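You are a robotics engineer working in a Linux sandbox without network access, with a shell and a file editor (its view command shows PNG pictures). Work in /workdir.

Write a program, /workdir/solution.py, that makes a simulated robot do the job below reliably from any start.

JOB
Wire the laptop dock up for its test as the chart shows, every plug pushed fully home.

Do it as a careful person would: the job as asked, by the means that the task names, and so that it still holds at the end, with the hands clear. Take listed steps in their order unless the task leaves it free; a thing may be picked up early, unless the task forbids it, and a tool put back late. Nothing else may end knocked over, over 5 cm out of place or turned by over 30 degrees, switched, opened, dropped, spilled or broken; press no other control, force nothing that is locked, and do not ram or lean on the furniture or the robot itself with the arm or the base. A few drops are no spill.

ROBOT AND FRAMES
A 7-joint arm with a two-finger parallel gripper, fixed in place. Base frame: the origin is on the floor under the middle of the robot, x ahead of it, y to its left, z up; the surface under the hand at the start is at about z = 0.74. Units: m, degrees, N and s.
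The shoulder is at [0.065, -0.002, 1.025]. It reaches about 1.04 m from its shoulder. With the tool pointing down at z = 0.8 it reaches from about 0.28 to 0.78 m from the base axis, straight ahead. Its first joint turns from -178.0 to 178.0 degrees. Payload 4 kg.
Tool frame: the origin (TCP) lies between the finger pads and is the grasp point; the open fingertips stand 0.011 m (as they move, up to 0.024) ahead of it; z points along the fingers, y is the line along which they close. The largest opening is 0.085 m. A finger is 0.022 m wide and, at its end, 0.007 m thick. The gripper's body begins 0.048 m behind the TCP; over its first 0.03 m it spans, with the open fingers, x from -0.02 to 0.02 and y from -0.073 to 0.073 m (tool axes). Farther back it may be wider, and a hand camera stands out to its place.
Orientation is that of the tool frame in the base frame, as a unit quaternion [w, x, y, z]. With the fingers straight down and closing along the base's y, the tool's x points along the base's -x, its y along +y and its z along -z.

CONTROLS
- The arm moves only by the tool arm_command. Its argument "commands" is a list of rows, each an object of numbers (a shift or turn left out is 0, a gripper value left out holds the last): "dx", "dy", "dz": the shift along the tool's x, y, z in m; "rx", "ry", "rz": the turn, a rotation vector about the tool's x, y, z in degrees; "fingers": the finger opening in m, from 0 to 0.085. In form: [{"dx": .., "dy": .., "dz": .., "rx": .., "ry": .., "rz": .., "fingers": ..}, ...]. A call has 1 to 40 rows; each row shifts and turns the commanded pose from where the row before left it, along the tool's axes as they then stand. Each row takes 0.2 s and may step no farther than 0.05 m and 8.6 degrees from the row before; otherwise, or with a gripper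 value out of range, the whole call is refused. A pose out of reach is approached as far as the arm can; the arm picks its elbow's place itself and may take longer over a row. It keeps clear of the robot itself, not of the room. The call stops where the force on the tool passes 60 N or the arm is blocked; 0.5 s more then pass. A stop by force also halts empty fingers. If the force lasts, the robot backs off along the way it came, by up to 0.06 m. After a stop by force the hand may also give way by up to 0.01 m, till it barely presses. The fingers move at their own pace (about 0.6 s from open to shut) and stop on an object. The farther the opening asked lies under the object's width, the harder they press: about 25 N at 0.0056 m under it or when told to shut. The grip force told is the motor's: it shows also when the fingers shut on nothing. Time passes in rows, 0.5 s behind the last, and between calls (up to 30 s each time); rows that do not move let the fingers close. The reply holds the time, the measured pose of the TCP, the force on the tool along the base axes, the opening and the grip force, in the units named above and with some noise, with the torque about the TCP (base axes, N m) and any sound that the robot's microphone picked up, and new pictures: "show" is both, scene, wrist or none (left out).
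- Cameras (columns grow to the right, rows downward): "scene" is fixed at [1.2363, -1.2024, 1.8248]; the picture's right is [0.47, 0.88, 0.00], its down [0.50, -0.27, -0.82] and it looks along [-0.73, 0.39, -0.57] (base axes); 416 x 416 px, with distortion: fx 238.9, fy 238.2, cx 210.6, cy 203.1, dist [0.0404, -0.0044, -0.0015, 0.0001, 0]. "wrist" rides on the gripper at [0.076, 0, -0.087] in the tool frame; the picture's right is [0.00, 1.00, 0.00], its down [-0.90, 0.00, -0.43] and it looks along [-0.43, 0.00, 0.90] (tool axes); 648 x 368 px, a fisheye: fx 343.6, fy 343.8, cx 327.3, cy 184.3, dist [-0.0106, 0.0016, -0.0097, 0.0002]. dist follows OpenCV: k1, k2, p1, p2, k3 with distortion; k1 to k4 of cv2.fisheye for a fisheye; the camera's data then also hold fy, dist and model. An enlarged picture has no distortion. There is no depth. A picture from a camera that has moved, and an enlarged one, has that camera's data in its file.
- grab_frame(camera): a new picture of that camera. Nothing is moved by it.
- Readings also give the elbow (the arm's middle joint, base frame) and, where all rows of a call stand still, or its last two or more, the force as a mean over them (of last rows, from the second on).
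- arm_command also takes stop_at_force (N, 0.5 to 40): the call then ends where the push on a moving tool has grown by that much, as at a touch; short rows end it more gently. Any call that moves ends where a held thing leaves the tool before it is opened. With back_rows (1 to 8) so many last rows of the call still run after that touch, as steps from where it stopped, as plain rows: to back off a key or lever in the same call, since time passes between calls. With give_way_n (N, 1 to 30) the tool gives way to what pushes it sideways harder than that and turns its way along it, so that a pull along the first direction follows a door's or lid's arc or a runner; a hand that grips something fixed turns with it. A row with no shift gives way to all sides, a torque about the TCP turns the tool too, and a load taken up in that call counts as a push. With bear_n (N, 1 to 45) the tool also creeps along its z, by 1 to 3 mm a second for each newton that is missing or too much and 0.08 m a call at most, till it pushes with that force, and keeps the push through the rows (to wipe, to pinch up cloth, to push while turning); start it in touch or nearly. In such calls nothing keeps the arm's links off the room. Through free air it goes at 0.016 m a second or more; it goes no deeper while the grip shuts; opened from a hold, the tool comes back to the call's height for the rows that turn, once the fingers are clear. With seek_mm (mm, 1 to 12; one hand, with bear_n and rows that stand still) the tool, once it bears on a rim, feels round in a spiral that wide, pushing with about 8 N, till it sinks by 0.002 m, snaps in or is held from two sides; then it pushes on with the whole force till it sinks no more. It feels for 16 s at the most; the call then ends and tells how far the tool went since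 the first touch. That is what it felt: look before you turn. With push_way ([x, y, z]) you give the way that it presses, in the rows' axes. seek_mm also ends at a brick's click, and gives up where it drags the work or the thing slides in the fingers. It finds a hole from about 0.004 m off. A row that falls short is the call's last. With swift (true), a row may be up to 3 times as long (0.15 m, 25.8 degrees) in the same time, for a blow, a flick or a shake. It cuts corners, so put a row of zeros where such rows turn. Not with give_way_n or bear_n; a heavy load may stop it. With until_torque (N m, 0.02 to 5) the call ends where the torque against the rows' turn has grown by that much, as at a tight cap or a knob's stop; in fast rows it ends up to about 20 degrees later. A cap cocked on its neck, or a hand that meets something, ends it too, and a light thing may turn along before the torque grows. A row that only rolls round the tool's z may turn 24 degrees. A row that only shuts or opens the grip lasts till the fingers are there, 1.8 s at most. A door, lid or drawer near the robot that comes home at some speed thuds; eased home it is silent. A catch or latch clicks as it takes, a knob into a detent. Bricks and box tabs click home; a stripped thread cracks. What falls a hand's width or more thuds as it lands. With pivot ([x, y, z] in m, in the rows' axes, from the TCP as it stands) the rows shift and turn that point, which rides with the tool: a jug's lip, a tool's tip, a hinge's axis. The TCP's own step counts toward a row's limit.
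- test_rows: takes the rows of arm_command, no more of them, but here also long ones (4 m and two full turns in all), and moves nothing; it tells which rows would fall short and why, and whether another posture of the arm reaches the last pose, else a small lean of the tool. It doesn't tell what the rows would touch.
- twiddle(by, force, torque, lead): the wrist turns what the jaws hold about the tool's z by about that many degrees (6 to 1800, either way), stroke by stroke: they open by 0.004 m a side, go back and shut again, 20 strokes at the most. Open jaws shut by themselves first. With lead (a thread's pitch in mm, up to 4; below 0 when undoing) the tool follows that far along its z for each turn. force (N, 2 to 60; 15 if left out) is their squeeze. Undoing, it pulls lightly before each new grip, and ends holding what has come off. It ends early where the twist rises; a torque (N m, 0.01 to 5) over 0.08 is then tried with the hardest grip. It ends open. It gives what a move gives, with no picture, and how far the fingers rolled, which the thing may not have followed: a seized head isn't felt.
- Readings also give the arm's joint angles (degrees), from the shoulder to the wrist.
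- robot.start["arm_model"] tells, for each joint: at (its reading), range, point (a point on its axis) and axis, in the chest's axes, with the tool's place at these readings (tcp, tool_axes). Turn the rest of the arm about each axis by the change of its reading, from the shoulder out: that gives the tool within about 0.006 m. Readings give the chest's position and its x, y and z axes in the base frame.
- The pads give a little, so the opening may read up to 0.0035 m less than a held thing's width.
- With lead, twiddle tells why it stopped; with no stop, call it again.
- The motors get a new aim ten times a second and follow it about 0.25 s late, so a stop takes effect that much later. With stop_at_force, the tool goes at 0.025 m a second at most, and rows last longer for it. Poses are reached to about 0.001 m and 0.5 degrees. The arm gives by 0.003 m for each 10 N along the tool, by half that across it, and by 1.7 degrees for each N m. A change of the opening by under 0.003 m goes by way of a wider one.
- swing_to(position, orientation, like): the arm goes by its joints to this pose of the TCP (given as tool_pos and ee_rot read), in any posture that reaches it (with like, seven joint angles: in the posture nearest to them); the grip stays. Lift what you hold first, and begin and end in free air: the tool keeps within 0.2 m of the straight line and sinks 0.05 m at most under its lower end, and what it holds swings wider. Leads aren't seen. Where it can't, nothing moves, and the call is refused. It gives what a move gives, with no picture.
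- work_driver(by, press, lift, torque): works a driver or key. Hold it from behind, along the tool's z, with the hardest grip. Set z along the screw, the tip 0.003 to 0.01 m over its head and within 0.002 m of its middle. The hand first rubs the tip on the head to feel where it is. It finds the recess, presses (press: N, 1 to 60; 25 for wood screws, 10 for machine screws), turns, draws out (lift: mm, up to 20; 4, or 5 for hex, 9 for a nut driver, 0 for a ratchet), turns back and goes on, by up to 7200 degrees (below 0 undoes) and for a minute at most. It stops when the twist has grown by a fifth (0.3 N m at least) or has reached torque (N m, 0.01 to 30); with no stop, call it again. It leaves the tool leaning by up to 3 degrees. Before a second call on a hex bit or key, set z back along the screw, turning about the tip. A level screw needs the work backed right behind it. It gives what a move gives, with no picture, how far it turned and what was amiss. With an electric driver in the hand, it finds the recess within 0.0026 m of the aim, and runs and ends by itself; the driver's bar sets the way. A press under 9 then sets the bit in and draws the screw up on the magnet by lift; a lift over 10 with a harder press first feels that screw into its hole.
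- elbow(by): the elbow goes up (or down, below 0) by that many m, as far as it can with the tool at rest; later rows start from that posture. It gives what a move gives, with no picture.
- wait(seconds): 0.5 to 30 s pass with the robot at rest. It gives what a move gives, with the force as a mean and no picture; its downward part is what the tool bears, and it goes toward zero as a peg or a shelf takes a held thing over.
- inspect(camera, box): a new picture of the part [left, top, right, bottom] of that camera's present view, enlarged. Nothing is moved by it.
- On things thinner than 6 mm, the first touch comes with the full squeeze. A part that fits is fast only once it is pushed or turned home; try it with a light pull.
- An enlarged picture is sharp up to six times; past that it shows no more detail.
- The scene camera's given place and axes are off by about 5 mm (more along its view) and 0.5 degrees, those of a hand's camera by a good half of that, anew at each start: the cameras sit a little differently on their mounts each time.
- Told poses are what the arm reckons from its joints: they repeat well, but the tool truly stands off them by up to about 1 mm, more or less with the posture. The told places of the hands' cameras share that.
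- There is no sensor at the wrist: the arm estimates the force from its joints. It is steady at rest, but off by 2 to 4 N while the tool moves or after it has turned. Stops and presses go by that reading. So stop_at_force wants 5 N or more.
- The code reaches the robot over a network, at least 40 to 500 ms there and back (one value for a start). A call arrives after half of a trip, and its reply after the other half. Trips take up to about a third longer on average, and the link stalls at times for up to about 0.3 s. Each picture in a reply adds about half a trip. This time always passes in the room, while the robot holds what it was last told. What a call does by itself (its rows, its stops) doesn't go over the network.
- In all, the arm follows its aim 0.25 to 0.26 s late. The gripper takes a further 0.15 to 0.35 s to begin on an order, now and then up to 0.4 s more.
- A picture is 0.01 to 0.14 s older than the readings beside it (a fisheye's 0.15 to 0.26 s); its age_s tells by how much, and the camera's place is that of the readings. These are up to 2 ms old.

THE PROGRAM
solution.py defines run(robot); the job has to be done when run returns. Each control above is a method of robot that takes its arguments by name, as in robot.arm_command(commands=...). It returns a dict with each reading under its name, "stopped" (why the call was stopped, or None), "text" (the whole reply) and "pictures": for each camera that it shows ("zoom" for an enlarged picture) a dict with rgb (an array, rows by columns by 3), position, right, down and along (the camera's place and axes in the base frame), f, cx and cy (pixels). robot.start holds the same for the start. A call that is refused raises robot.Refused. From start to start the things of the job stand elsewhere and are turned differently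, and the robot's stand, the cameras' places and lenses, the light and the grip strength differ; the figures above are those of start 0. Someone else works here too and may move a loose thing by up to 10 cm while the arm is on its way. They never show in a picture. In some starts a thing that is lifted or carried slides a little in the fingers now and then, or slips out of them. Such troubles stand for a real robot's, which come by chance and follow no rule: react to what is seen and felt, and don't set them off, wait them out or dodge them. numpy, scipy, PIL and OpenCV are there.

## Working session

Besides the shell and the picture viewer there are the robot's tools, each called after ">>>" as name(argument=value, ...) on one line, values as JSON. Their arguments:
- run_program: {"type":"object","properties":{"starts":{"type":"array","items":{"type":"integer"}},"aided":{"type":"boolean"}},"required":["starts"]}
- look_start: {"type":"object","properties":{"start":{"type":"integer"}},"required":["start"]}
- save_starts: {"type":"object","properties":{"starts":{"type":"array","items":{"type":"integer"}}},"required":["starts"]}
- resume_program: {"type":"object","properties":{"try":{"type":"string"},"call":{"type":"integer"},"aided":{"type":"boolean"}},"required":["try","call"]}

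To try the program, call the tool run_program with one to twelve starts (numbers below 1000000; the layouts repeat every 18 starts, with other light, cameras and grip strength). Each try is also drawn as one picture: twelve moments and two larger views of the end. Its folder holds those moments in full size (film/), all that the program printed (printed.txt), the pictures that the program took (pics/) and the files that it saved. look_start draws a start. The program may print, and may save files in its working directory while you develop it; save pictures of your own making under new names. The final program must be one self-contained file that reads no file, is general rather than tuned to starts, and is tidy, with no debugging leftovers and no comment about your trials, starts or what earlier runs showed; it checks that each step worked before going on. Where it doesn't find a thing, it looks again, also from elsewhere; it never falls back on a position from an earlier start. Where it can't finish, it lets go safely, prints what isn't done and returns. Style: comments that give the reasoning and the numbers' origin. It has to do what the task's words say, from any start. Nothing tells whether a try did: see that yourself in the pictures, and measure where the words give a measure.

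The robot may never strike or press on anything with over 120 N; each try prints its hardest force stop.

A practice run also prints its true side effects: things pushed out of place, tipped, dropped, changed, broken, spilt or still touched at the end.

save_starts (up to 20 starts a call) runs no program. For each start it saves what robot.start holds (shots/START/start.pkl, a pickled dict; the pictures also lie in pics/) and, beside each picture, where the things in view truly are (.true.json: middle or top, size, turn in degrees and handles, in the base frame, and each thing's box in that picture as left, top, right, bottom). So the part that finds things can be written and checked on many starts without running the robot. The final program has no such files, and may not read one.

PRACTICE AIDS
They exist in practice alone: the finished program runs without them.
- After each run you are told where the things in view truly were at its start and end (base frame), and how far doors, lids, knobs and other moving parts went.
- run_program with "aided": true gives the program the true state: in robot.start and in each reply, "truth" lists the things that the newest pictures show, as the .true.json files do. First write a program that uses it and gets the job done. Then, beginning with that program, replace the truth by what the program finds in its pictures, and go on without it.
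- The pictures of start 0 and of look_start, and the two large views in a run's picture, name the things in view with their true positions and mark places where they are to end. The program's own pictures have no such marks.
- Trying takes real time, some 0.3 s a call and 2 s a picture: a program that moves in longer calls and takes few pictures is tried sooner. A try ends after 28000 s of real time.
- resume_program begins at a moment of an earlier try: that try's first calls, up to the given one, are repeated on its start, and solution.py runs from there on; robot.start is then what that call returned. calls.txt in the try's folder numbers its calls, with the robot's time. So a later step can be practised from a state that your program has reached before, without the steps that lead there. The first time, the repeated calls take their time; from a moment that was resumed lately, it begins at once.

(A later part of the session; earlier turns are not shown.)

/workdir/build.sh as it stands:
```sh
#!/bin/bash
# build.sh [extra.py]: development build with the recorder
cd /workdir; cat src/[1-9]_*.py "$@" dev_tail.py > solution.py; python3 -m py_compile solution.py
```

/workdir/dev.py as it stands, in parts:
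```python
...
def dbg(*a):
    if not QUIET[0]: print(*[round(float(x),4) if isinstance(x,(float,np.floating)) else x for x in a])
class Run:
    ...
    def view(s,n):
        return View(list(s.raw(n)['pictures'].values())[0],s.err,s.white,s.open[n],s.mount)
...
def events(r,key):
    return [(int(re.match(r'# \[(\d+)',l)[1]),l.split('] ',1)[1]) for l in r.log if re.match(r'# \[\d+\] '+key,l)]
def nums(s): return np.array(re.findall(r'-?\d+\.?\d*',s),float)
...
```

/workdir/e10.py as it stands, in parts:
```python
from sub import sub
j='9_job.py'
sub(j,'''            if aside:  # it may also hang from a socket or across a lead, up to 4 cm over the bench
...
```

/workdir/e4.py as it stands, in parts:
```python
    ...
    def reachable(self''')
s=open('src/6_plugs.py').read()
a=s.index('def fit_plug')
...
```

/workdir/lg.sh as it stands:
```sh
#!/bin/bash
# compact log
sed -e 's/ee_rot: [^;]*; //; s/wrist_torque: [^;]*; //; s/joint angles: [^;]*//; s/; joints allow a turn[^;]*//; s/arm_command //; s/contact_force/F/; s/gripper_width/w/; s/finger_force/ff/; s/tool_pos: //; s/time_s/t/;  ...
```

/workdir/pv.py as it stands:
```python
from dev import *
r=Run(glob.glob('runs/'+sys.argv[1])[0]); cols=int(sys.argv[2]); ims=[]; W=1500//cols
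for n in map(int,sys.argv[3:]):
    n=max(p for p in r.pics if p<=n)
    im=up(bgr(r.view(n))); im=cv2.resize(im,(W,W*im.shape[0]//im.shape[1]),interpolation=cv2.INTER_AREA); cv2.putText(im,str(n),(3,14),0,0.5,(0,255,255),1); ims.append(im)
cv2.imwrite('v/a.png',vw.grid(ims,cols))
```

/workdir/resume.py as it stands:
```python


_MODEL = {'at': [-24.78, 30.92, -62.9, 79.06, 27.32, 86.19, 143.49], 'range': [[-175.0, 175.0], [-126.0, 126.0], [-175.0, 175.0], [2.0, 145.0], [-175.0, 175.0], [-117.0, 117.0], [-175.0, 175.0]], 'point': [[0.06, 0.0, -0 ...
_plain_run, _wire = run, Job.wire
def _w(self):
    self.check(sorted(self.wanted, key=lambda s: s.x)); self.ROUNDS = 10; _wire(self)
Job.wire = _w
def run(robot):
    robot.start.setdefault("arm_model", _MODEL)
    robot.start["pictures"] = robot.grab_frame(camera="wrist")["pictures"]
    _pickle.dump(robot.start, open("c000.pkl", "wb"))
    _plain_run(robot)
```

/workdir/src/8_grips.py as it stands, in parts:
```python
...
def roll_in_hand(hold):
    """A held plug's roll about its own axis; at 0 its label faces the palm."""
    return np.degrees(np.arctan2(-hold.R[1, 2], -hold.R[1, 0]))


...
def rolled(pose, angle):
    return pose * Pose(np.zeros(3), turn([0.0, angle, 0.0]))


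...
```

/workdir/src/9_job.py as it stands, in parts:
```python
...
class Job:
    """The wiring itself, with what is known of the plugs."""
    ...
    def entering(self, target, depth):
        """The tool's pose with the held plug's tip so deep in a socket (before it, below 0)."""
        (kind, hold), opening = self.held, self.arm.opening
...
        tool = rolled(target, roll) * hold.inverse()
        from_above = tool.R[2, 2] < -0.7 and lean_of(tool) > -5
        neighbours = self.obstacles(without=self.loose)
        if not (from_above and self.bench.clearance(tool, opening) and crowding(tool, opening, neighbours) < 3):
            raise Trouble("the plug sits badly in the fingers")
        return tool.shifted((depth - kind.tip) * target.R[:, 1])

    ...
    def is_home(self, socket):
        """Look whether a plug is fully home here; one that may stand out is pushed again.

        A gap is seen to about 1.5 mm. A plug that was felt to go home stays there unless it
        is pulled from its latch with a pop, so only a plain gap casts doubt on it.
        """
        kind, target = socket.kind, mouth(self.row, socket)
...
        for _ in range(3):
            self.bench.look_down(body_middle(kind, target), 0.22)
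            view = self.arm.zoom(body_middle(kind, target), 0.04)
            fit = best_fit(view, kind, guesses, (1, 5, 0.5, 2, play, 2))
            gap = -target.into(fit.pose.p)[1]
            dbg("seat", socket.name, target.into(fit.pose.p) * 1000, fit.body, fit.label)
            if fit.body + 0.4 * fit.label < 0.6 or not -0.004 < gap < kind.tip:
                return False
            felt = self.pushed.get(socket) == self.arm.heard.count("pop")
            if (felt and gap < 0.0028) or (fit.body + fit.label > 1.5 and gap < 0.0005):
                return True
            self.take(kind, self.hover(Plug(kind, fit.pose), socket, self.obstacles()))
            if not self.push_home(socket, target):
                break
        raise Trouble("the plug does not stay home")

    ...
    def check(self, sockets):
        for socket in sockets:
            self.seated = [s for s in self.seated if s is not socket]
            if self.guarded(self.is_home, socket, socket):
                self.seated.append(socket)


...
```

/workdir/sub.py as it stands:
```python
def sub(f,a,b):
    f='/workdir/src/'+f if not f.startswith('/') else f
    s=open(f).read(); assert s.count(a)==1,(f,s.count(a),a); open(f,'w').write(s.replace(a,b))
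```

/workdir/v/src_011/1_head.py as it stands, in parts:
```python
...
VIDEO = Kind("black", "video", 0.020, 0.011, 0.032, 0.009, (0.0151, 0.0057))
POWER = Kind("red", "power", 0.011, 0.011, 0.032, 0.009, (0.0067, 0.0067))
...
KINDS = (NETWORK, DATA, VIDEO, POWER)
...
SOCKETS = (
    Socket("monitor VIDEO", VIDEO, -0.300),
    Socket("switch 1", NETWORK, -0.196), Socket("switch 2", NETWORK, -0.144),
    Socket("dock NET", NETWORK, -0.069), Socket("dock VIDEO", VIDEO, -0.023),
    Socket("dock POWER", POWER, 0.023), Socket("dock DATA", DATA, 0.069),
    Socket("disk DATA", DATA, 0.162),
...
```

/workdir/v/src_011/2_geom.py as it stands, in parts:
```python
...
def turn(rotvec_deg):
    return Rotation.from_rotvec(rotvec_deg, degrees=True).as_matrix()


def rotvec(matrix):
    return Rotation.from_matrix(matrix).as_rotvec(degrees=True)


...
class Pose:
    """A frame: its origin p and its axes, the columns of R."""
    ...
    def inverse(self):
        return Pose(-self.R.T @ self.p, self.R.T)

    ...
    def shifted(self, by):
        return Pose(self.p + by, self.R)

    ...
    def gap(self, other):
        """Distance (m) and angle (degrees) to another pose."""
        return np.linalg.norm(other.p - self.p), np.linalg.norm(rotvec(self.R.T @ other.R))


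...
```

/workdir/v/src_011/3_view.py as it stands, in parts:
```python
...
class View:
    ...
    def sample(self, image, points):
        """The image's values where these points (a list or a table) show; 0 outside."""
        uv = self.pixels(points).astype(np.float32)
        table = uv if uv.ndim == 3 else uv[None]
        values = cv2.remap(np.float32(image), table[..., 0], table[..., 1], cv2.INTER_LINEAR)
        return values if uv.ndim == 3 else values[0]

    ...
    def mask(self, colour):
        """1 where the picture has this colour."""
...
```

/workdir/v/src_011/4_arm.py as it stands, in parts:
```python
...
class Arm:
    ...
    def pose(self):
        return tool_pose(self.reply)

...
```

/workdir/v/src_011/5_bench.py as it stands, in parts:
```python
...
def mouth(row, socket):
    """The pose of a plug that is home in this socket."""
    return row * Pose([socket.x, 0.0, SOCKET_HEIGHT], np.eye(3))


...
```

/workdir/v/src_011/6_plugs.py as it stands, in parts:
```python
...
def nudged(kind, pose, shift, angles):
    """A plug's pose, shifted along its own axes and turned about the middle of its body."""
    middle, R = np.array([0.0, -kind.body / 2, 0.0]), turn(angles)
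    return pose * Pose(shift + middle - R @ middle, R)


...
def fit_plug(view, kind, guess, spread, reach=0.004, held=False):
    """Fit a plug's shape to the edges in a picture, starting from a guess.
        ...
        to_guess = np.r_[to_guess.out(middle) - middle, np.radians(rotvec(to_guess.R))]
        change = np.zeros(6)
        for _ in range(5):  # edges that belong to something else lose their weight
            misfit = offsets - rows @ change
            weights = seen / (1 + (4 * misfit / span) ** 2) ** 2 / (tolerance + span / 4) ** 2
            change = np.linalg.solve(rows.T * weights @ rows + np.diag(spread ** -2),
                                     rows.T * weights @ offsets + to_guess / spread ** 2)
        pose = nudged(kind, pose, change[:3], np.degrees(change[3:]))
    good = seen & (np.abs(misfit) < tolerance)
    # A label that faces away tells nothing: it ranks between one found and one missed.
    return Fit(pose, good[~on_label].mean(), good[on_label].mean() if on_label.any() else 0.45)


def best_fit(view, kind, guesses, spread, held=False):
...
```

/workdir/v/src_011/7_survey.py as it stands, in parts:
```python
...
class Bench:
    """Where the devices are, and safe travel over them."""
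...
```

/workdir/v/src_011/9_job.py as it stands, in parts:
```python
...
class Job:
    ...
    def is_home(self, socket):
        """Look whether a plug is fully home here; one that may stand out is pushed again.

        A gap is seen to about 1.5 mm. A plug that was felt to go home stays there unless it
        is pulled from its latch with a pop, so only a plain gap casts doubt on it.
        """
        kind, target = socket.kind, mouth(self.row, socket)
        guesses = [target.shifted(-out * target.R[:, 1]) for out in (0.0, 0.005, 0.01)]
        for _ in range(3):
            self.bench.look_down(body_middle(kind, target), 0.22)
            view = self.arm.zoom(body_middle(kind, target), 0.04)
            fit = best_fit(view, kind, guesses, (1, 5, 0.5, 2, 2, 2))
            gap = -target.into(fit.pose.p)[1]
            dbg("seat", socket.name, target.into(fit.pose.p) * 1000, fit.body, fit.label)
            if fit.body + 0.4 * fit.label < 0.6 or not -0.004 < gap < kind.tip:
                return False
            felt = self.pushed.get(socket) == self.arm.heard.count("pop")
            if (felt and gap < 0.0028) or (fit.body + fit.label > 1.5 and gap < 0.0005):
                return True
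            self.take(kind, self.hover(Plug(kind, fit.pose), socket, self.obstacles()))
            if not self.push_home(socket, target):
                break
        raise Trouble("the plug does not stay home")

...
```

View /workdir/runs/012_start28/film.png

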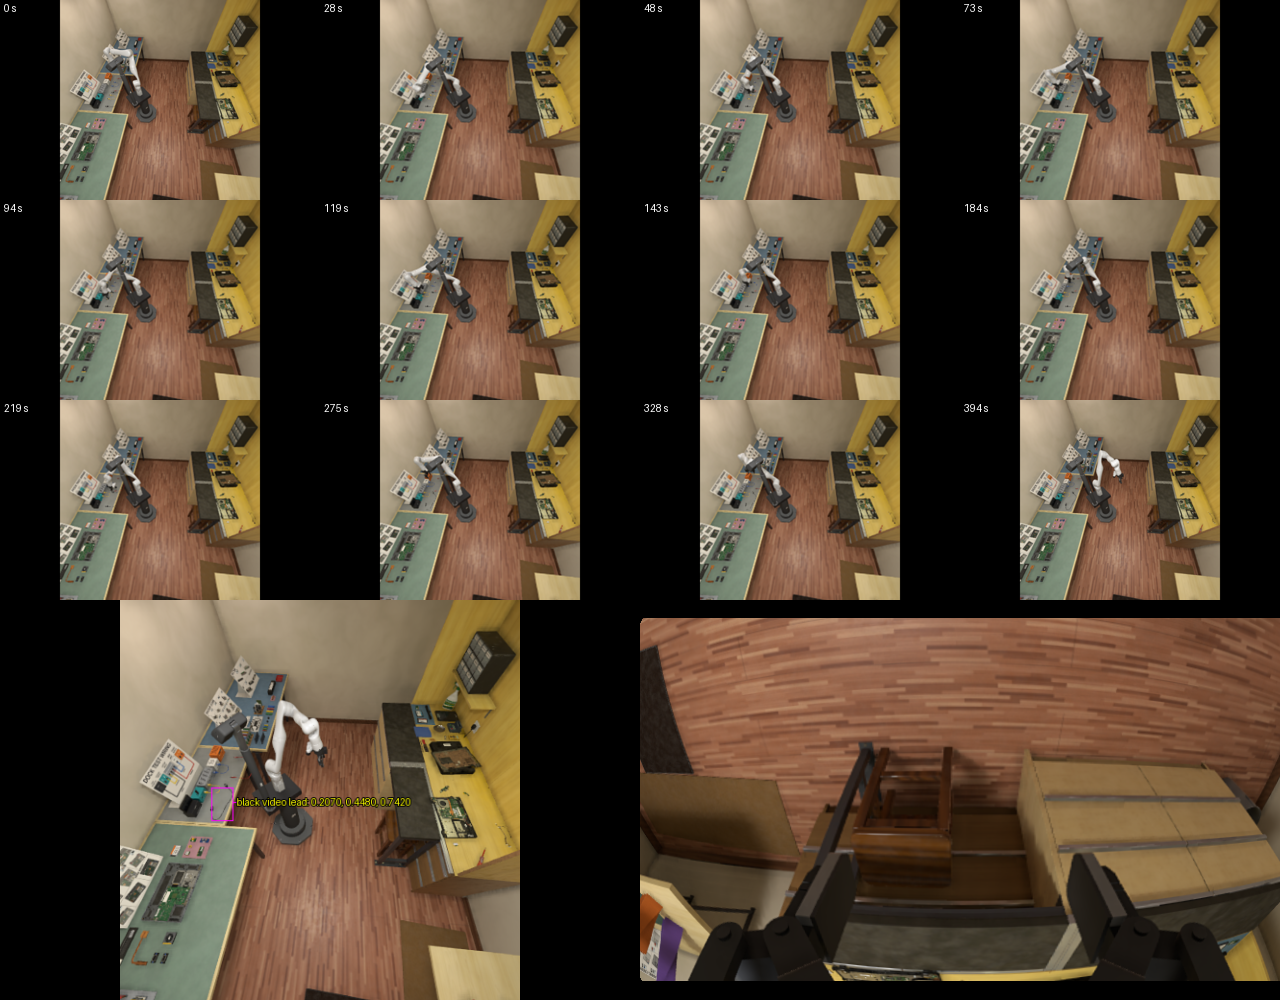

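```bash
cd /workdir && cat > mkresume.py <<'E'
# python3 mkresume.py RUN -> resume.py (development only)
from dev import *
r=Run('runs/'+sys.argv[1])
open('resume.py','w').write(f'''

_MODEL = {r.start["arm_model"]!r}
_plain_run, _wire = run, Job.wire
def _w(self):
    self.check(sorted(self.wanted, key=lambda s: s.x)); self.ROUNDS = 10; _wire(self)
def _f(self):
    self.row = Pose({r.row.p.tolist()}, {r.row.R.tolist()})
    self.arm.mount_error = Pose({r.err.p.tolist()}, {r.err.R.tolist()}); self.arm.white = np.array({r.white.tolist()})
    dbg("ROW", self.row.p, self.heading, self.arm.mount_error.p, rotvec(self.arm.mount_error.R), self.arm.white)
Job.wire, Bench.find = _w, _f
Bench.wanted_sockets = lambda self: [s for s in SOCKETS if s.name not in ("switch 1", "supply 12 V")]
def run(robot):
    robot.start.setdefault("arm_model", _MODEL)
    robot.start["pictures"] = robot.grab_frame(camera="wrist")["pictures"]
    _pickle.dump(robot.start, open("c000.pkl", "wb"))
    _plain_run(robot)
''')
E
python3 mkresume.py 011_start28 && ./build.sh resume.py; grep -h "match_row" runs/0{08,09,10,11}*/log.txt | awk '{print $4}' | sort -n | tr '\n' ' '
```

```text
0.6971 0.7087 0.7172 0.7274 0.7282 0.7324 0.7341 0.7354 0.7359 0.7374 0.7419 0.7419 0.7419 0.742 0.7426 0.7429 0.7452 0.7479 0.7481 0.7499 0.7505 0.7509 0.7512 0.7514 0.7517 0.7535 0.7536 0.7547 0.7552 0.7563 0.7567 0.7594 0.7599 0.7613 0.7638 0.7659 0.7665 0.7674 0.7715 0.7753 
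```

>>> resume_program(try="011_start28", call=167, aided=true)

```text
start 28: the program ran to its end; ended at 688 s after 164 calls; force stops 0; side effects: none; picture: runs/013_start28/film.png
truly, at the start (base frame, m): yellow network lead middle [0.28, 0.381, 0.743]; yellow network plug middle [0.307, 0.454, 0.746], turned -49.0 degrees; yellow network plug middle [0.357, 0.398, 0.746], turned -48.0 degrees; black video lead middle [0.217, 0.369, 0.737]; black video plug middle [0.193, 0.54, 0.745], turned -46.0 degrees; black video plug middle [0.387, 0.342, 0.745], turned -46.0 degrees; blue data lead middle [0.495, 0.203, 0.743]; blue data plug middle [0.526, 0.28, 0.745], turned -56.0 degrees; blue data plug middle [0.578, 0.203, 0.745], turned -56.0 degrees; red power lead middle [0.444, 0.121, 0.732]; red power plug middle [0.391, 0.292, 0.746], turned -39.0 degrees; red power plug middle [0.621, 0.111, 0.745], turned -38.0 degrees; blue banded hard disk middle [0.718, -0.049, 0.796], turned -45.0 degrees; red banded hard disk middle [0.747, -0.078, 0.796], turned -45.0 degrees; yellow banded hard disk middle [0.777, -0.108, 0.796], turned -45.0 degrees; grooved wall middle [0.698, -0.172, 0.771], turned -45.0 degrees
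truly, at the end (base frame, m): yellow network lead middle [0.368, 0.427, 0.775]; yellow network plug middle [0.39, 0.501, 0.782], turned -45.0 degrees; yellow network plug middle [0.443, 0.448, 0.782], turned -45.0 degrees; black video lead middle [0.302, 0.438, 0.756]; black video plug middle [0.276, 0.608, 0.782], turned -45.0 degrees; black video plug middle [0.472, 0.412, 0.782], turned -45.0 degrees; blue data lead middle [0.522, 0.266, 0.777]; blue data plug middle [0.537, 0.347, 0.782], turned -45.0 degrees; blue data plug middle [0.603, 0.281, 0.782], turned -45.0 degrees; red power lead middle [0.535, 0.204, 0.757]; red power plug middle [0.504, 0.38, 0.782], turned -45.0 degrees; red power plug middle [0.712, 0.173, 0.782], turned -45.0 degrees; wiring chart middle [0.586, 0.6, 0.915], turned -44.0 degrees
dock VIDEO: the plug sits badly in the fingers.
All eight plugs are home.
```

```bash
cd /workdir && ./lg.sh runs/013_start28 200 | grep -E "^#|ff: [23].*heard|stopped" | grep -v options | cut -c1-170 | tail -75
```

```text
# [1] ROW [0.5001 0.4063 0.7399] 44.8454 [ 0.0002 -0.0008 -0.0049] [0.2076 0.3075 0.0137] [1.0475 1.0174 0.9351]
# [7] seat monitor VIDEO [-0.2367  4.4275 -0.0589] 0.1349 0.2273
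# [9] seat switch 2 [-0.5558  0.2085 -0.2115] 0.9619 1.0
# [11] seat dock NET [-0.116   0.5365 -0.093 ] 1.0 1.0
# [13] seat dock VIDEO [-0.0657 -3.3023  0.0025] 0.0 0.1818
# [15] seat dock POWER [0.0366 2.9799 0.0047] 0.0 0.1765
# [17] seat dock DATA [-0.1886  0.2318 -0.1589] 0.931 1.0
# [19] seat disk DATA [ 0.0537  0.6722 -0.2867] 1.0 1.0
# [26] seat supply 19 V [-0.0039 -6.8688  0.0022] 0.0 0.1765
# [28] loose [('black', 2.31, [-0.031, -0.123], -42), ('black', 1.77, [0.057, -0.151], 3), ('red', 2.18, [0.053, -0.151], 2), ('red', 2.17, [0.29, -0.108], 9)]
# [35] close black [0.4324 0.2599 0.7454] [ 0.0569 -0.1672  0.0053] [-0.0212 17.5913  3.2784] 0.4 0.4773
# [37] close black [0.4351 0.2576 0.7517] [ 0.06   -0.1669  0.0104] [  5.5324 -45.1527  -0.7065] 0.418 0.75
# [39] close black [0.4293 0.2625 0.748 ] [ 0.0535 -0.1675  0.0066] [ 2.6999 55.2013  7.6302] 0.968 0.45
# [40] leads [] 0.0 0.0 True
# [40] grip [0.4126 0.2466 0.7691] 0.0 0.0295 [-0.0161  0.      0.0214] 17.6966
# [43] TROUBLE dock VIDEO the plug sits badly in the fingers
# [49] seat dock VIDEO [ 0.1535 -3.3557  0.0022] 0.0 0.2045
# [51] loose [('black', 3.1, [-0.029, -0.124], -44), ('black', 2.92, [-0.261, -0.092], -76), ('red', 2.7, [-0.001, -0.059], -3)]
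# [53] loose [('black', 3.1, [-0.029, -0.124], -44), ('black', 2.92, [-0.261, -0.092], -76), ('red', 2.7, [-0.001, -0.059], -3), ('red', 2.64, [0.295, -0.108], -1)]
# [55] close black [0.252  0.5265 0.744 ] [-0.2758 -0.095   0.004 ] [  0.6374   0.2999 -76.1288] 0.8833 1.0
# [56] leads [] 0.0 0.0 True
# [56] grip [0.2326 0.5383 0.7674] 0.0 0.0291 [-0.0161  0.      0.0258] 12.2941
# [62] hold black [-0.0764 -0.3966 -0.96  ] [-1.2445  0.1049 -0.2835] 0.9744 1.0
# [62] socket [-0.0118  0.     -0.2545]
# [64] push 0.009 [-0.6151  4.4822 -0.4239] [-1.0922  9.0551 -0.72  ] 
65 rows=8 {'stop_at_force': 30} :: t: 485.0; [0.2732, 0.6048, 0.804]; F: [-9.1, -12.1, 4.6]; mean force: [-8.64, -11.74, 4.59]; w: 0.0201; ff: 27.7; ; heard: snap
# [65] push 0.017 [-0.9435  9.1268 -0.1751] [-2.2309 14.4049 -4.59  ] snap
# [70] seat monitor VIDEO [-0.4883  0.1254  0.2708] 0.9365 1.0
# [72] loose [('black', 3.15, [-0.031, -0.121], -29), ('red', 2.64, [-0.0, -0.058], -3)]
# [74] loose [('black', 3.15, [-0.031, -0.121], -29), ('red', 2.67, [0.0, -0.058], -3), ('red', 2.61, [0.296, -0.108], -1)]
# [76] close red [0.4592 0.3666 0.7439] [-0.0015 -0.0729  0.0039] [ 0.1609 -0.2739 -2.9467] 1.0 1.0
# [77] leads [] 0.0 0.0 True
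# [77] grip [0.4424 0.3515 0.7675] 0.0 0.0201 [-0.0161 -0.      0.026 ] 12.1679
# [83] hold red [-0.0995 -1.0565  0.1705] [-0.8256  0.0319 -0.142 ] 1.0 1.0
# [83] socket [-0.2945  0.     -0.1644]
# [85] push 0.009 [-0.4473  4.1645  0.8642] [ 1.4121 11.2751 -3.26  ] 
86 rows=8 {'stop_at_force': 30} :: t: 523.4; [0.5009, 0.3755, 0.8041]; F: [-14.3, -13.8, 8.3]; mean force: [-14.26, -13.77, 8.29]; w: 0.0108; ff: 28.0; ; heard: snap
# [86] push 0.017 [-0.34    8.0375  0.6181] [ 0.293  19.8211 -8.29  ] snap
# [91] seat dock POWER [-0.1965  0.6507 -0.0216] 1.0 1.0
# [93] loose [('black', 3.09, [-0.031, -0.121], -29)]
# [95] loose [('black', 3.09, [-0.031, -0.121], -29), ('red', 2.59, [0.296, -0.108], -2)]
# [102] close red [0.6335 0.1224 0.7449] [ 0.295  -0.1216  0.005 ] [ 0.0707 -0.4087 -1.076 ] 1.0 1.0
# [103] leads [] 0.0 0.0 True
# [103] grip [0.6178 0.1075 0.7675] 0.0 0.0201 [-0.0161  0.      0.026 ] 12.0745
# [109] hold red [-0.1557 -1.4298  0.3945] [-0.0325 -0.0133  0.0476] 1.0 1.0
# [109] socket [-0.2296  0.      1.4622]
# [111] push 0.009 [-0.3031  4.0528 -0.0332] [ 3.0769  7.5037 -3.04  ] 
112 rows=8 {'stop_at_force': 30} :: t: 579.4; [0.7091, 0.1692, 0.8046]; F: [-14.8, -8.0, 4.6]; mean force: [-14.88, -8.13, 4.61]; w: 0.0108; ff: 28.4; ; heard: snap
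# [112] push 0.017 [-0.5377  8.8088 -0.0427] [ 4.7291 16.2833 -4.61  ] snap
# [117] seat supply 19 V [-0.5224  1.8663  0.0341] 0.963 1.0
# [124] loose [('black', 3.14, [-0.031, -0.121], -29)]
# [126] close black [0.3939 0.3437 0.7438] [-0.0382 -0.1334  0.0039] [  0.0059  -0.1514 -29.1391] 0.9667 1.0
# [127] leads [] 0.0 0.0 True
# [127] grip [0.3723 0.3376 0.7673] 0.0 0.029 [-0.0161  0.      0.0258] 12.0433
# [133] hold black [-0.1034 -0.7155  0.0753] [-1.189   0.0392 -0.0518] 1.0 1.0
# [133] socket [-0.225   0.     -0.1887]
# [135] push 0.009 [-0.4573  4.87   -0.1361] [-0.6814  8.8158 -3.24  ] 
136 rows=8 {'stop_at_force': 30} :: t: 631.4; [0.4688, 0.4082, 0.8033]; F: [-12.0, -10.5, 4.9]; mean force: [-12.15, -10.45, 4.81]; w: 0.0201; ff: 27.7; ; heard: snap
# [136] push 0.017 [-0.3312  8.774   0.0749] [ 1.159  15.9838 -4.81  ] snap
# [141] seat dock VIDEO [-0.1667  0.888   0.2253] 1.0 1.0
# [143] seat monitor VIDEO [-0.3942  0.6161  0.1603] 0.9444 1.0
# [145] seat switch 2 [-0.236   0.5277 -0.1912] 1.0 1.0
# [147] seat dock NET [-0.0899  0.4205 -0.1839] 1.0 1.0
# [149] seat dock VIDEO [0.0649 0.8646 0.2197] 1.0 1.0
# [151] seat dock POWER [-0.2488  0.6195 -0.0048] 1.0 1.0
# [153] seat dock DATA [-0.3259  0.279  -0.1534] 0.931 1.0
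# [155] seat disk DATA [-0.0156  0.5362 -0.2704] 1.0 1.0
# [162] seat supply 19 V [-0.2231  1.7029  0.0093] 0.9722 1.0
# [164] real seconds 415.6536 cpu 18.8902
```

```bash
cd /workdir && python3 pv.py 013_start28 3 35 37 39 && cp v/a.png v/b.png && python3 pv.py 013_start28 2 28 51 && python3 -c "
import cv2,numpy as np
a=cv2.imread('v/a.png');b=cv2.imread('v/b.png');cv2.imwrite('v/a.png',np.vstack([a,b]))"
```

```text
(no output)
```

View /workdir/v/a.png

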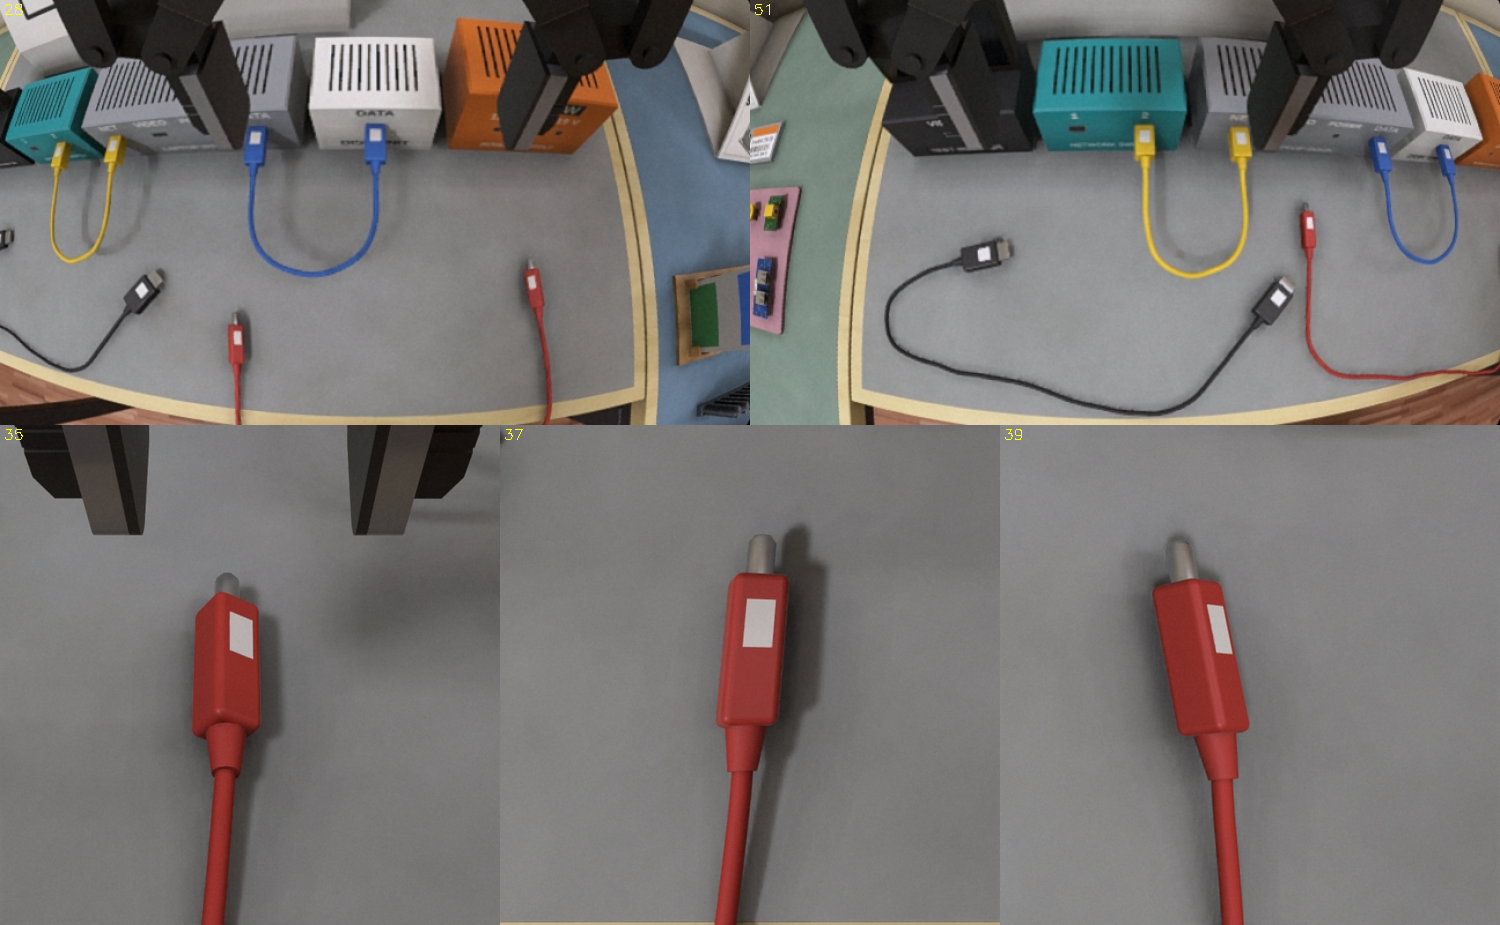

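```bash
cd /workdir && cat > e11.py <<'E'
from sub import sub
j='9_job.py'
sub(j,'''        roll = roll_in_hand(hold) if kind is POWER else 0.0  # the round tip goes in any way up
        tool = rolled(target, roll) * hold.inverse()
''','''        tool = target * hold.inverse()
''')
sub(j,'''        rolls, play = ((0, 35, -35), 8) if kind is POWER else ((0,), 2)
        guesses = [nudged(kind, target, [0.0, -out, 0.0], [0.0, roll, 0.0])
                   for roll, out in product(rolls, (0.0, 0.005, 0.01))]
''','''        guesses = [target.shifted(-out * target.R[:, 1]) for out in (0.0, 0.005, 0.01)]
''')
sub(j,'''(1, 5, 0.5, 2, play, 2))''','''(1, 5, 0.5, 2, 2, 2))''')
sub('6_plugs.py','''    good = seen & (np.abs(misfit) < tolerance)
''','''    good = seen & (np.abs(misfit) < tolerance)
    if kind is VIDEO:  # its edges were found by darkness alone, so make sure it has no colour
        inside = pose.out(points - 0.002 * normals)
        good &= sum(view.sample(view.mask(k.colour), inside) for k in KINDS if k is not kind) < 0.5
''')
E
python3 e11.py && ./build.sh resume.py && cat > t23.py <<'E'
from dev import *
r=Run('runs/013_start28')
for n,l in events(r,'close black'):
    v=r.view(n); x=nums(l); p=Pose(x[:3],r.row.R@turn(x[6:9]))
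    f=fit_plug(v,VIDEO,p,(4,4,4,6,10,10)); print(n,x[-2:],f.body,f.label)
E
python3 t23.py
```

```text
35 [0.4    0.4773] 0.05 0.0
37 [0.418 0.75 ] 0.28688524590163933 0.0
39 [0.968 0.45 ] 0.11904761904761904 0.45
55 [0.8833 1.    ] 0.8916666666666667 1.0
126 [0.9667 1.    ] 0.9666666666666667 1.0
```

>>> resume_program(try="011_start28", call=167, aided=true)

```text
start 28: the program ran to its end; ended at 666 s after 158 calls; force stops 0; side effects: none; picture: runs/014_start28/film.png
truly, at the start (base frame, m): yellow network lead middle [0.28, 0.381, 0.743]; yellow network plug middle [0.307, 0.454, 0.746], turned -49.0 degrees; yellow network plug middle [0.357, 0.398, 0.746], turned -48.0 degrees; black video lead middle [0.217, 0.369, 0.737]; black video plug middle [0.193, 0.54, 0.745], turned -46.0 degrees; black video plug middle [0.387, 0.342, 0.745], turned -46.0 degrees; blue data lead middle [0.495, 0.203, 0.743]; blue data plug middle [0.526, 0.28, 0.745], turned -56.0 degrees; blue data plug middle [0.578, 0.203, 0.745], turned -56.0 degrees; red power lead middle [0.444, 0.121, 0.732]; red power plug middle [0.391, 0.292, 0.746], turned -39.0 degrees; red power plug middle [0.621, 0.111, 0.745], turned -38.0 degrees; blue banded hard disk middle [0.718, -0.049, 0.796], turned -45.0 degrees; red banded hard disk middle [0.747, -0.078, 0.796], turned -45.0 degrees; yellow banded hard disk middle [0.777, -0.108, 0.796], turned -45.0 degrees; grooved wall middle [0.698, -0.172, 0.771], turned -45.0 degrees
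truly, at the end (base frame, m): yellow network lead middle [0.368, 0.427, 0.775]; yellow network plug middle [0.39, 0.501, 0.782], turned -45.0 degrees; yellow network plug middle [0.443, 0.448, 0.782], turned -45.0 degrees; black video lead middle [0.303, 0.438, 0.756]; black video plug middle [0.276, 0.608, 0.782], turned -45.0 degrees; black video plug middle [0.472, 0.412, 0.782], turned -45.0 degrees; blue data lead middle [0.522, 0.266, 0.777]; blue data plug middle [0.537, 0.347, 0.782], turned -45.0 degrees; blue data plug middle [0.603, 0.281, 0.782], turned -45.0 degrees; red power lead middle [0.535, 0.203, 0.757]; red power plug middle [0.504, 0.38, 0.782], turned -45.0 degrees; red power plug middle [0.711, 0.173, 0.782], turned -45.0 degrees; wiring chart middle [0.586, 0.6, 0.915], turned -44.0 degrees
dock POWER: the plug sits badly in the fingers.
All eight plugs are home.
```

```bash
cd /workdir && ./lg.sh runs/014_start28 200 | grep -E "^#|ff: [23].*heard|stopped" | grep -v options | grep -A9 "close red" | cut -c1-170 | tail -75
```

```text
# [77] close red [0.4307 0.264  0.7446] [ 0.0528 -0.1656  0.0046] [-0.4329 32.5763  3.1719] 0.9907 1.0
# [78] leads [] 0.0 0.0 True
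# [78] grip [0.415  0.2466 0.7691] 0.0 0.0242 [-0.0161  0.      0.026 ] 12.4678
# [81] TROUBLE dock POWER the plug sits badly in the fingers
# [87] seat dock POWER [0.0309 3.1915 0.0127] 0.0 0.2059
# [89] loose [('red', 2.67, [0.027, -0.061], -1), ('red', 2.66, [0.295, -0.108], 7)]
# [96] close red [0.6323 0.1236 0.7447] [ 0.2955 -0.1215  0.0048] [ 0.1935 -0.1724  6.6522] 1.0 1.0
# [97] leads [] 0.0 0.0 True
# [97] grip [0.6186 0.1065 0.7675] 0.0 0.02 [-0.0161 -0.      0.026 ] 12.183
# [103] hold red [-0.1276 -1.2331  0.3285] [-0.4131  0.0109 -0.0214] 1.0 1.0
# [103] socket [-0.2562 -0.      1.2694]
# [105] push 0.009 [-0.4186  4.402   0.2698] [ 4.9923  7.8129 -3.61  ] 
106 rows=8 {'stop_at_force': 30} :: t: 559.5; [0.7089, 0.1691, 0.8046]; F: [-14.9, -8.1, 2.9]; mean force: [-14.85, -8.05, 2.78]; w: 0.0108; ff: 28.4; ; heard: snap
# [106] push 0.017 [-0.587   9.0316  0.1723] [ 4.7646 16.2057 -2.78  ] snap
# [111] seat supply 19 V [-0.1887  1.7968  0.0402] 0.9352 1.0
# [113] loose [('red', 2.58, [0.027, -0.061], -1)]
# [115] close red [0.4762 0.3465 0.7443] [ 0.0251 -0.0751  0.0043] [ 0.0272  0.1811 -1.4003] 1.0 1.0
# [116] leads [] 0.0 0.0 True
# [116] grip [0.4601 0.3313 0.7675] 0.8406 0.02 [-0.0161 -0.      0.026 ] 12.025
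# [122] hold red [-0.1544 -0.8886  1.1933] [-0.2297 -0.0031  0.0085] 1.0 1.0
# [122] socket [-0.5899 -0.      1.0371]
# [124] push 0.009 [-0.2187  4.8666  0.0631] [ 0.2126 10.3102 -1.95  ] 
125 rows=8 {'stop_at_force': 30} :: t: 593.1; [0.502, 0.3766, 0.8033]; F: [-14.5, -12.3, 4.2]; mean force: [-14.48, -12.23, 4.13]; w: 0.0108; ff: 27.8; ; heard: snap
# [125] push 0.017 [-0.3804  9.0432 -0.1671] [ 1.54  18.891 -4.13 ] snap
# [130] seat dock POWER [-0.6927  1.1978 -0.2142] 1.0 1.0
# [137] seat monitor VIDEO [-0.5147  0.7001  0.139 ] 0.9444 1.0
```

>>> resume_program(try="011_start28", call=379, aided=true)

```text
start 28: the program ran to its end; ended at 946 s after 74 calls; force stops 0; side effects: none; picture: runs/015_start28/film.png
truly, at the start (base frame, m): yellow network lead middle [0.28, 0.381, 0.743]; yellow network plug middle [0.307, 0.454, 0.746], turned -49.0 degrees; yellow network plug middle [0.357, 0.398, 0.746], turned -48.0 degrees; black video lead middle [0.217, 0.369, 0.737]; black video plug middle [0.193, 0.54, 0.745], turned -46.0 degrees; black video plug middle [0.387, 0.342, 0.745], turned -46.0 degrees; blue data lead middle [0.495, 0.203, 0.743]; blue data plug middle [0.526, 0.28, 0.745], turned -56.0 degrees; blue data plug middle [0.578, 0.203, 0.745], turned -56.0 degrees; red power lead middle [0.444, 0.121, 0.732]; red power plug middle [0.391, 0.292, 0.746], turned -39.0 degrees; red power plug middle [0.621, 0.111, 0.745], turned -38.0 degrees; blue banded hard disk middle [0.718, -0.049, 0.796], turned -45.0 degrees; red banded hard disk middle [0.747, -0.078, 0.796], turned -45.0 degrees; yellow banded hard disk middle [0.777, -0.108, 0.796], turned -45.0 degrees; grooved wall middle [0.698, -0.172, 0.771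], turned -45.0 degrees
truly, at the end (base frame, m): yellow network lead middle [0.368, 0.427, 0.775]; yellow network plug middle [0.39, 0.501, 0.782], turned -45.0 degrees; yellow network plug middle [0.443, 0.448, 0.782], turned -45.0 degrees; black video lead middle [0.307, 0.436, 0.755]; black video plug middle [0.276, 0.608, 0.782], turned -45.0 degrees; black video plug middle [0.472, 0.412, 0.782], turned -45.0 degrees; blue data lead middle [0.522, 0.266, 0.777]; blue data plug middle [0.537, 0.347, 0.782], turned -45.0 degrees; blue data plug middle [0.603, 0.281, 0.782], turned -45.0 degrees; red power lead middle [0.531, 0.207, 0.756]; red power plug middle [0.504, 0.38, 0.782], turned -45.0 degrees; red power plug middle [0.712, 0.172, 0.782], turned -44.0 degrees; wiring chart middle [0.586, 0.6, 0.915], turned -44.0 degrees
All eight plugs are home.
```

```bash
cd /workdir && ./lg.sh runs/015_start28 200 | grep -A28 "close red" | cut -c1-170 | tail -45; python3 mkresume.py 011_start21 && ./build.sh resume.py
```

```text
# [31] close red [0.662  0.2038 0.7457] [ 0.2711 -0.0368  0.0058] [-6.1738 11.7211 56.3377] 0.9907 1.0
32 rows=2 {} :: t: 854.5; [0.6593, 0.1422, 0.8306]; F: [1.1, 0.6, 1.5]; w: 0.0321; ff: 0.1; 
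# [32] leads [-80. -78. -76.   6.   8.  10.  12.  14.  16.  18.  20.  22.] 0.0 0.0 True
# [32] grip [0.6634 0.1751 0.7688] 5.5 0.0323 [-0.0146  0.      0.0334] 28.1127
33 rows=17 {'stop_at_force': 10} :: t: 858.6; [0.6634, 0.1753, 0.7689]; F: [-0.6, -0.6, -0.8]; mean force: [-0.51, -0.63, -0.78]; w: 0.0321; ff: 0.1; 
34 rows=3 {} :: t: 860.2; [0.6633, 0.1748, 0.7692]; F: [-0.4, 0.9, 0.3]; mean force: [-0.38, 0.65, -0.13]; w: 0.0111; ff: 28.3; 
35 rows=7 {} :: t: 862.2; [0.6594, 0.1489, 0.8173]; F: [-1.6, 0.6, -1.9]; w: 0.0111; ff: 27.8; 
36 rows=7 {} :: t: 864.3; [0.6753, 0.135, 0.822]; F: [0.2, 2.2, 0.8]; w: 0.0111; ff: 28.2; 
37 rows=5 {} :: t: 865.9; [0.6819, 0.142, 0.8044]; F: [-0.1, -0.3, 1.3]; mean force: [-0.07, -0.24, 1.04]; w: 0.0111; ff: 27.9; 
38 inspect rows=0 {'camera': 'wrist', 'box': [254, 180, 398, 324]} :: 4.18 times
# [38] hold red [ 0.2104 -0.8746 -0.2393] [-0.497   0.062  -0.0209] 1.0 1.0
# [38] socket [-0.1406 -0.      0.4332]
39 rows=4 {} :: t: 867.8; [0.694, 0.1535, 0.8048]; F: [-0.2, 0.6, 0.2]; w: 0.0111; ff: 27.6; 
40 rows=11 {'stop_at_force': 30} :: t: 870.6; [0.7001, 0.1597, 0.8053]; F: [-6.7, -5.1, 2.9]; mean force: [-6.66, -4.97, 2.95]; w: 0.0111; ff: 27.9; 
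# [40] push 0.009 [0.1737 4.4826 0.4541] [ 1.1728  8.2268 -2.95  ] 
41 rows=8 {'stop_at_force': 30} :: t: 872.9; [0.7036, 0.1629, 0.8055]; F: [-14.8, -8.3, 5.7]; mean force: [-14.94, -8.31, 5.74]; w: 0.0111; ff: 27.4; ; heard: snap
# [41] push 0.017 [0.2478 9.0633 0.4632] [ 4.6437 16.4528 -5.74  ] snap
42 rows=3 {} :: t: 874.1; [0.7037, 0.1629, 0.8055]; F: [-2.6, -0.8, 1.0]; w: 0.0111; ff: 27.6; 
43 rows=3 {} :: t: 875.7; [0.7037, 0.1629, 0.8056]; F: [-2.3, -0.9, 0.8]; mean force: [-2.35, -0.61, 0.84]; w: 0.0201; ff: 0.0; 
44 rows=5 {} :: t: 877.3; [0.6873, 0.1466, 0.8507]; F: [-0.6, 0.5, -0.4]; w: 0.0201; ff: 0.0; 
45 rows=10 {} :: t: 880.0; [0.7239, 0.1832, 0.9066]; F: [-0.6, 0.3, -2.0]; w: 0.0849; ff: 0.2; 
46 inspect rows=0 {'camera': 'wrist', 'box': [265, 67, 387, 189]} :: 5.04 times
# [46] seat supply 19 V [-0.3288  1.4635 -0.1724] 1.0 1.0
47 rows=6 {} :: t: 882.2; [0.6381, 0.0983, 0.9996]; F: [-0.2, -0.5, -1.7]; w: 0.0849; ff: 0.0; 
48 swing_to rows=0 {} :: t: 886.4; [0.5294, 0.2074, 0.9998]; F: [-2.2, -1.5, -0.8]; w: 0.0849; ff: 0.0; 
49 swing_to rows=0 {} :: t: 890.4; [0.4208, 0.3167, 1.0]; F: [-1.9, -1.1, -1.4]; w: 0.0849; ff: 0.1; 
50 swing_to rows=0 {} :: t: 894.4; [0.3116, 0.4259, 0.9993]; F: [-0.4, 0.2, 0.0]; w: 0.0849; ff: 0.1; 
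51 swing_to rows=0 {} :: t: 898.5; [0.2029, 0.5344, 1.0001]; F: [4.3, -0.1, 1.0]; w: 0.0849; ff: 0.0; 
52 rows=8 {} :: t: 900.7; [0.2892, 0.62, 0.907]; F: [3.8, 1.9, 0.5]; w: 0.0849; ff: 0.0; 
```

>>> resume_program(try="011_start21", call=332, aided=true)

```text
start 21: the program ran to its end; ended at 831 s after 76 calls; force stops 0; side effects: none; picture: runs/016_start21/film.png
truly, at the start (base frame, m): yellow network lead middle [0.329, 0.3, 0.747]; yellow network plug middle [0.326, 0.382, 0.746], turned -27.0 degrees; yellow network plug middle [0.407, 0.33, 0.749], turned -43.0 degrees; black video lead middle [0.28, 0.303, 0.742]; black video plug middle [0.224, 0.468, 0.745], turned -32.0 degrees; black video plug middle [0.453, 0.316, 0.745], turned -36.0 degrees; blue data lead middle [0.459, 0.119, 0.746]; blue data plug middle [0.465, 0.201, 0.745], turned -38.0 degrees; blue data plug middle [0.537, 0.146, 0.745], turned -37.0 degrees; red power lead middle [0.51, 0.095, 0.742]; red power plug middle [0.484, 0.274, 0.745], turned -46.0 degrees; red power plug middle [0.688, 0.062, 0.745], turned -46.0 degrees; blue banded hard disk middle [0.718, -0.12, 0.796], turned -45.0 degrees; red banded hard disk middle [0.747, -0.149, 0.796], turned -45.0 degrees; grooved wall middle [0.698, -0.243, 0.771], turned -45.0 degrees; grooved wall middle [0.654, -0.286, 0.771], turned -45.0 degrees
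truly, at the end (base frame, m): yellow network lead middle [0.368, 0.356, 0.781]; yellow network plug middle [0.39, 0.431, 0.782], turned -45.0 degrees; yellow network plug middle [0.443, 0.378, 0.782], turned -45.0 degrees; black video lead middle [0.303, 0.368, 0.757]; black video plug middle [0.276, 0.538, 0.782], turned -45.0 degrees; black video plug middle [0.472, 0.342, 0.782], turned -45.0 degrees; blue data lead middle [0.521, 0.195, 0.778]; blue data plug middle [0.537, 0.277, 0.782], turned -45.0 degrees; blue data plug middle [0.603, 0.211, 0.782], turned -45.0 degrees; red power lead middle [0.535, 0.133, 0.757]; red power plug middle [0.504, 0.309, 0.782], turned -45.0 degrees; red power plug middle [0.711, 0.102, 0.782], turned -45.0 degrees; wiring chart middle [0.689, 0.464, 0.915], turned -45.0 degrees
All eight plugs are home.
```

```bash
cd /workdir && ./lg.sh runs/016_start21 200 | grep -A22 "close red" | cut -c1-170 | tail -32; python3 mkresume.py 011_start28 && cat > extra.py <<'E'

_choose = Job.choose
_once = []
def _c(self):
    if _once: return _choose(self)
    _once.append(1); s = SOCKETS[-1]
    return min((p for p in self.loose if p.kind is s.kind), key=lambda p: p.pose.gap(mouth(self.row, s))[0]), s
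Job.choose = _c
E
./build.sh resume.py extra.py
```

```text
# [36] close red [0.5077 0.3304 0.7398] [ 0.0126 -0.0135  0.0046] [-19.7884   2.0744   7.3754] 0.0 0.6176
37 rows=11 {} :: t: 744.4; [0.5997, 0.2559, 0.8979]; F: [0.0, 1.2, -3.7]; w: 0.0853; ff: 0.0; 
38 inspect rows=0 {'camera': 'wrist', 'box': [427, 52, 541, 166]} :: 4.00 times
# [38] close red [0.5096 0.3177 0.7752] [ 0.021  -0.0214  0.0296] [18.1564  0.1029  0.7892] 0.9533 1.0
39 rows=12 {} :: t: 749.0; [0.4506, 0.2574, 0.8407]; F: [-1.0, 4.0, -2.1]; w: 0.0199; ff: 0.1; 
# [39] leads [-62. -60. -54. -52. -50. -48. -46. -20.] 0.0 -0.039 True
# [39] grip [0.481  0.2883 0.7855] 2.0801 0.02 [-0.0258  0.      0.0335] 38.1565
40 rows=18 {'stop_at_force': 10} :: t: 753.4; [0.4816, 0.2888, 0.7851]; F: [-0.9, -2.0, -0.2]; mean force: [-0.9, -1.93, -0.32]; w: 0.0199; ff: 0.2; 
41 rows=3 {} :: t: 755.1; [0.4832, 0.2875, 0.7852]; F: [1.6, -3.7, -0.8]; mean force: [0.89, -3.17, -0.59]; w: 0.0111; ff: 36.5; 
42 rows=10 {} :: t: 757.9; [0.4301, 0.2354, 0.8283]; F: [0.4, -0.2, -1.4]; w: 0.0111; ff: 36.5; 
43 rows=5 {} :: t: 759.7; [0.4652, 0.2704, 0.8238]; F: [0.0, -1.7, -0.7]; w: 0.0111; ff: 37.0; 
44 rows=5 {} :: t: 761.5; [0.47, 0.2747, 0.8047]; F: [0.8, -0.8, -0.7]; mean force: [0.75, -1.11, -0.8]; w: 0.0111; ff: 36.5; 
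45 inspect rows=0 {'camera': 'wrist', 'box': [256, 202, 398, 344]} :: 4.10 times
# [45] hold red [-0.5648  0.1566  4.1518] [ 2.1404  0.0167 -0.382 ] 0.9286 1.0
# [45] socket [ 0.1438  0.     -0.2684]
46 rows=4 {} :: t: 763.6; [0.4825, 0.2858, 0.8022]; F: [-0.3, -2.0, 0.4]; w: 0.0111; ff: 37.5; 
47 rows=11 {'stop_at_force': 30} :: t: 766.6; [0.4887, 0.2928, 0.8018]; F: [-7.1, -7.0, 1.8]; mean force: [-7.2, -7.08, 1.77]; w: 0.0111; ff: 37.0; 
# [47] push 0.009 [-0.1644  5.5432 -0.4014] [ 0.0724 10.0976 -1.77  ] 
48 rows=8 {'stop_at_force': 30} :: t: 768.9; [0.4919, 0.2958, 0.8021]; F: [-11.3, -12.2, 5.2]; mean force: [-11.27, -12.16, 5.17]; w: 0.0111; ff: 36.8; ; heard: snap
# [48] push 0.017 [ 0.0352  9.8892 -0.1702] [-0.6498 16.5667 -5.17  ] snap
49 rows=3 {} :: t: 770.4; [0.4919, 0.2958, 0.8022]; F: [-1.3, -1.5, -0.8]; w: 0.0111; ff: 36.4; 
50 rows=3 {} :: t: 772.2; [0.4927, 0.2963, 0.8026]; F: [1.3, 0.6, 1.1]; mean force: [0.43, -0.2, 0.01]; w: 0.0199; ff: 0.1; 
51 rows=5 {} :: t: 773.9; [0.4816, 0.2853, 0.8511]; F: [-0.2, 0.4, -0.1]; w: 0.0199; ff: 0.0; 
52 rows=9 {} :: t: 776.5; [0.5167, 0.3221, 0.908]; F: [0.5, 0.0, 0.8]; w: 0.0853; ff: 0.0; 
53 inspect rows=0 {'camera': 'wrist', 'box': [265, 63, 389, 187]} :: 4.94 times
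# [53] seat dock POWER [-0.2741  0.3392 -0.182 ] 0.9722 1.0
```

>>> resume_program(try="011_start28", call=167, aided=true)

```text
start 28: the program ran to its end; ended at 612 s after 136 calls; force stops 0; side effects: none; picture: runs/017_start28/film.png
truly, at the start (base frame, m): yellow network lead middle [0.28, 0.381, 0.743]; yellow network plug middle [0.307, 0.454, 0.746], turned -49.0 degrees; yellow network plug middle [0.357, 0.398, 0.746], turned -48.0 degrees; black video lead middle [0.217, 0.369, 0.737]; black video plug middle [0.193, 0.54, 0.745], turned -46.0 degrees; black video plug middle [0.387, 0.342, 0.745], turned -46.0 degrees; blue data lead middle [0.495, 0.203, 0.743]; blue data plug middle [0.526, 0.28, 0.745], turned -56.0 degrees; blue data plug middle [0.578, 0.203, 0.745], turned -56.0 degrees; red power lead middle [0.444, 0.121, 0.732]; red power plug middle [0.391, 0.292, 0.746], turned -39.0 degrees; red power plug middle [0.621, 0.111, 0.745], turned -38.0 degrees; blue banded hard disk middle [0.718, -0.049, 0.796], turned -45.0 degrees; red banded hard disk middle [0.747, -0.078, 0.796], turned -45.0 degrees; yellow banded hard disk middle [0.777, -0.108, 0.796], turned -45.0 degrees; grooved wall middle [0.698, -0.172, 0.771], turned -45.0 degrees
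truly, at the end (base frame, m): yellow network lead middle [0.368, 0.427, 0.775]; yellow network plug middle [0.39, 0.501, 0.782], turned -45.0 degrees; yellow network plug middle [0.443, 0.448, 0.782], turned -45.0 degrees; black video lead middle [0.303, 0.437, 0.756]; black video plug middle [0.276, 0.608, 0.782], turned -45.0 degrees; black video plug middle [0.472, 0.412, 0.782], turned -45.0 degrees; blue data lead middle [0.522, 0.266, 0.777]; blue data plug middle [0.537, 0.347, 0.782], turned -45.0 degrees; blue data plug middle [0.603, 0.281, 0.782], turned -45.0 degrees; red power lead middle [0.536, 0.203, 0.757]; red power plug middle [0.504, 0.38, 0.782], turned -45.0 degrees; red power plug middle [0.712, 0.173, 0.782], turned -45.0 degrees; wiring chart middle [0.586, 0.6, 0.915], turned -44.0 degrees
All eight plugs are home.
```

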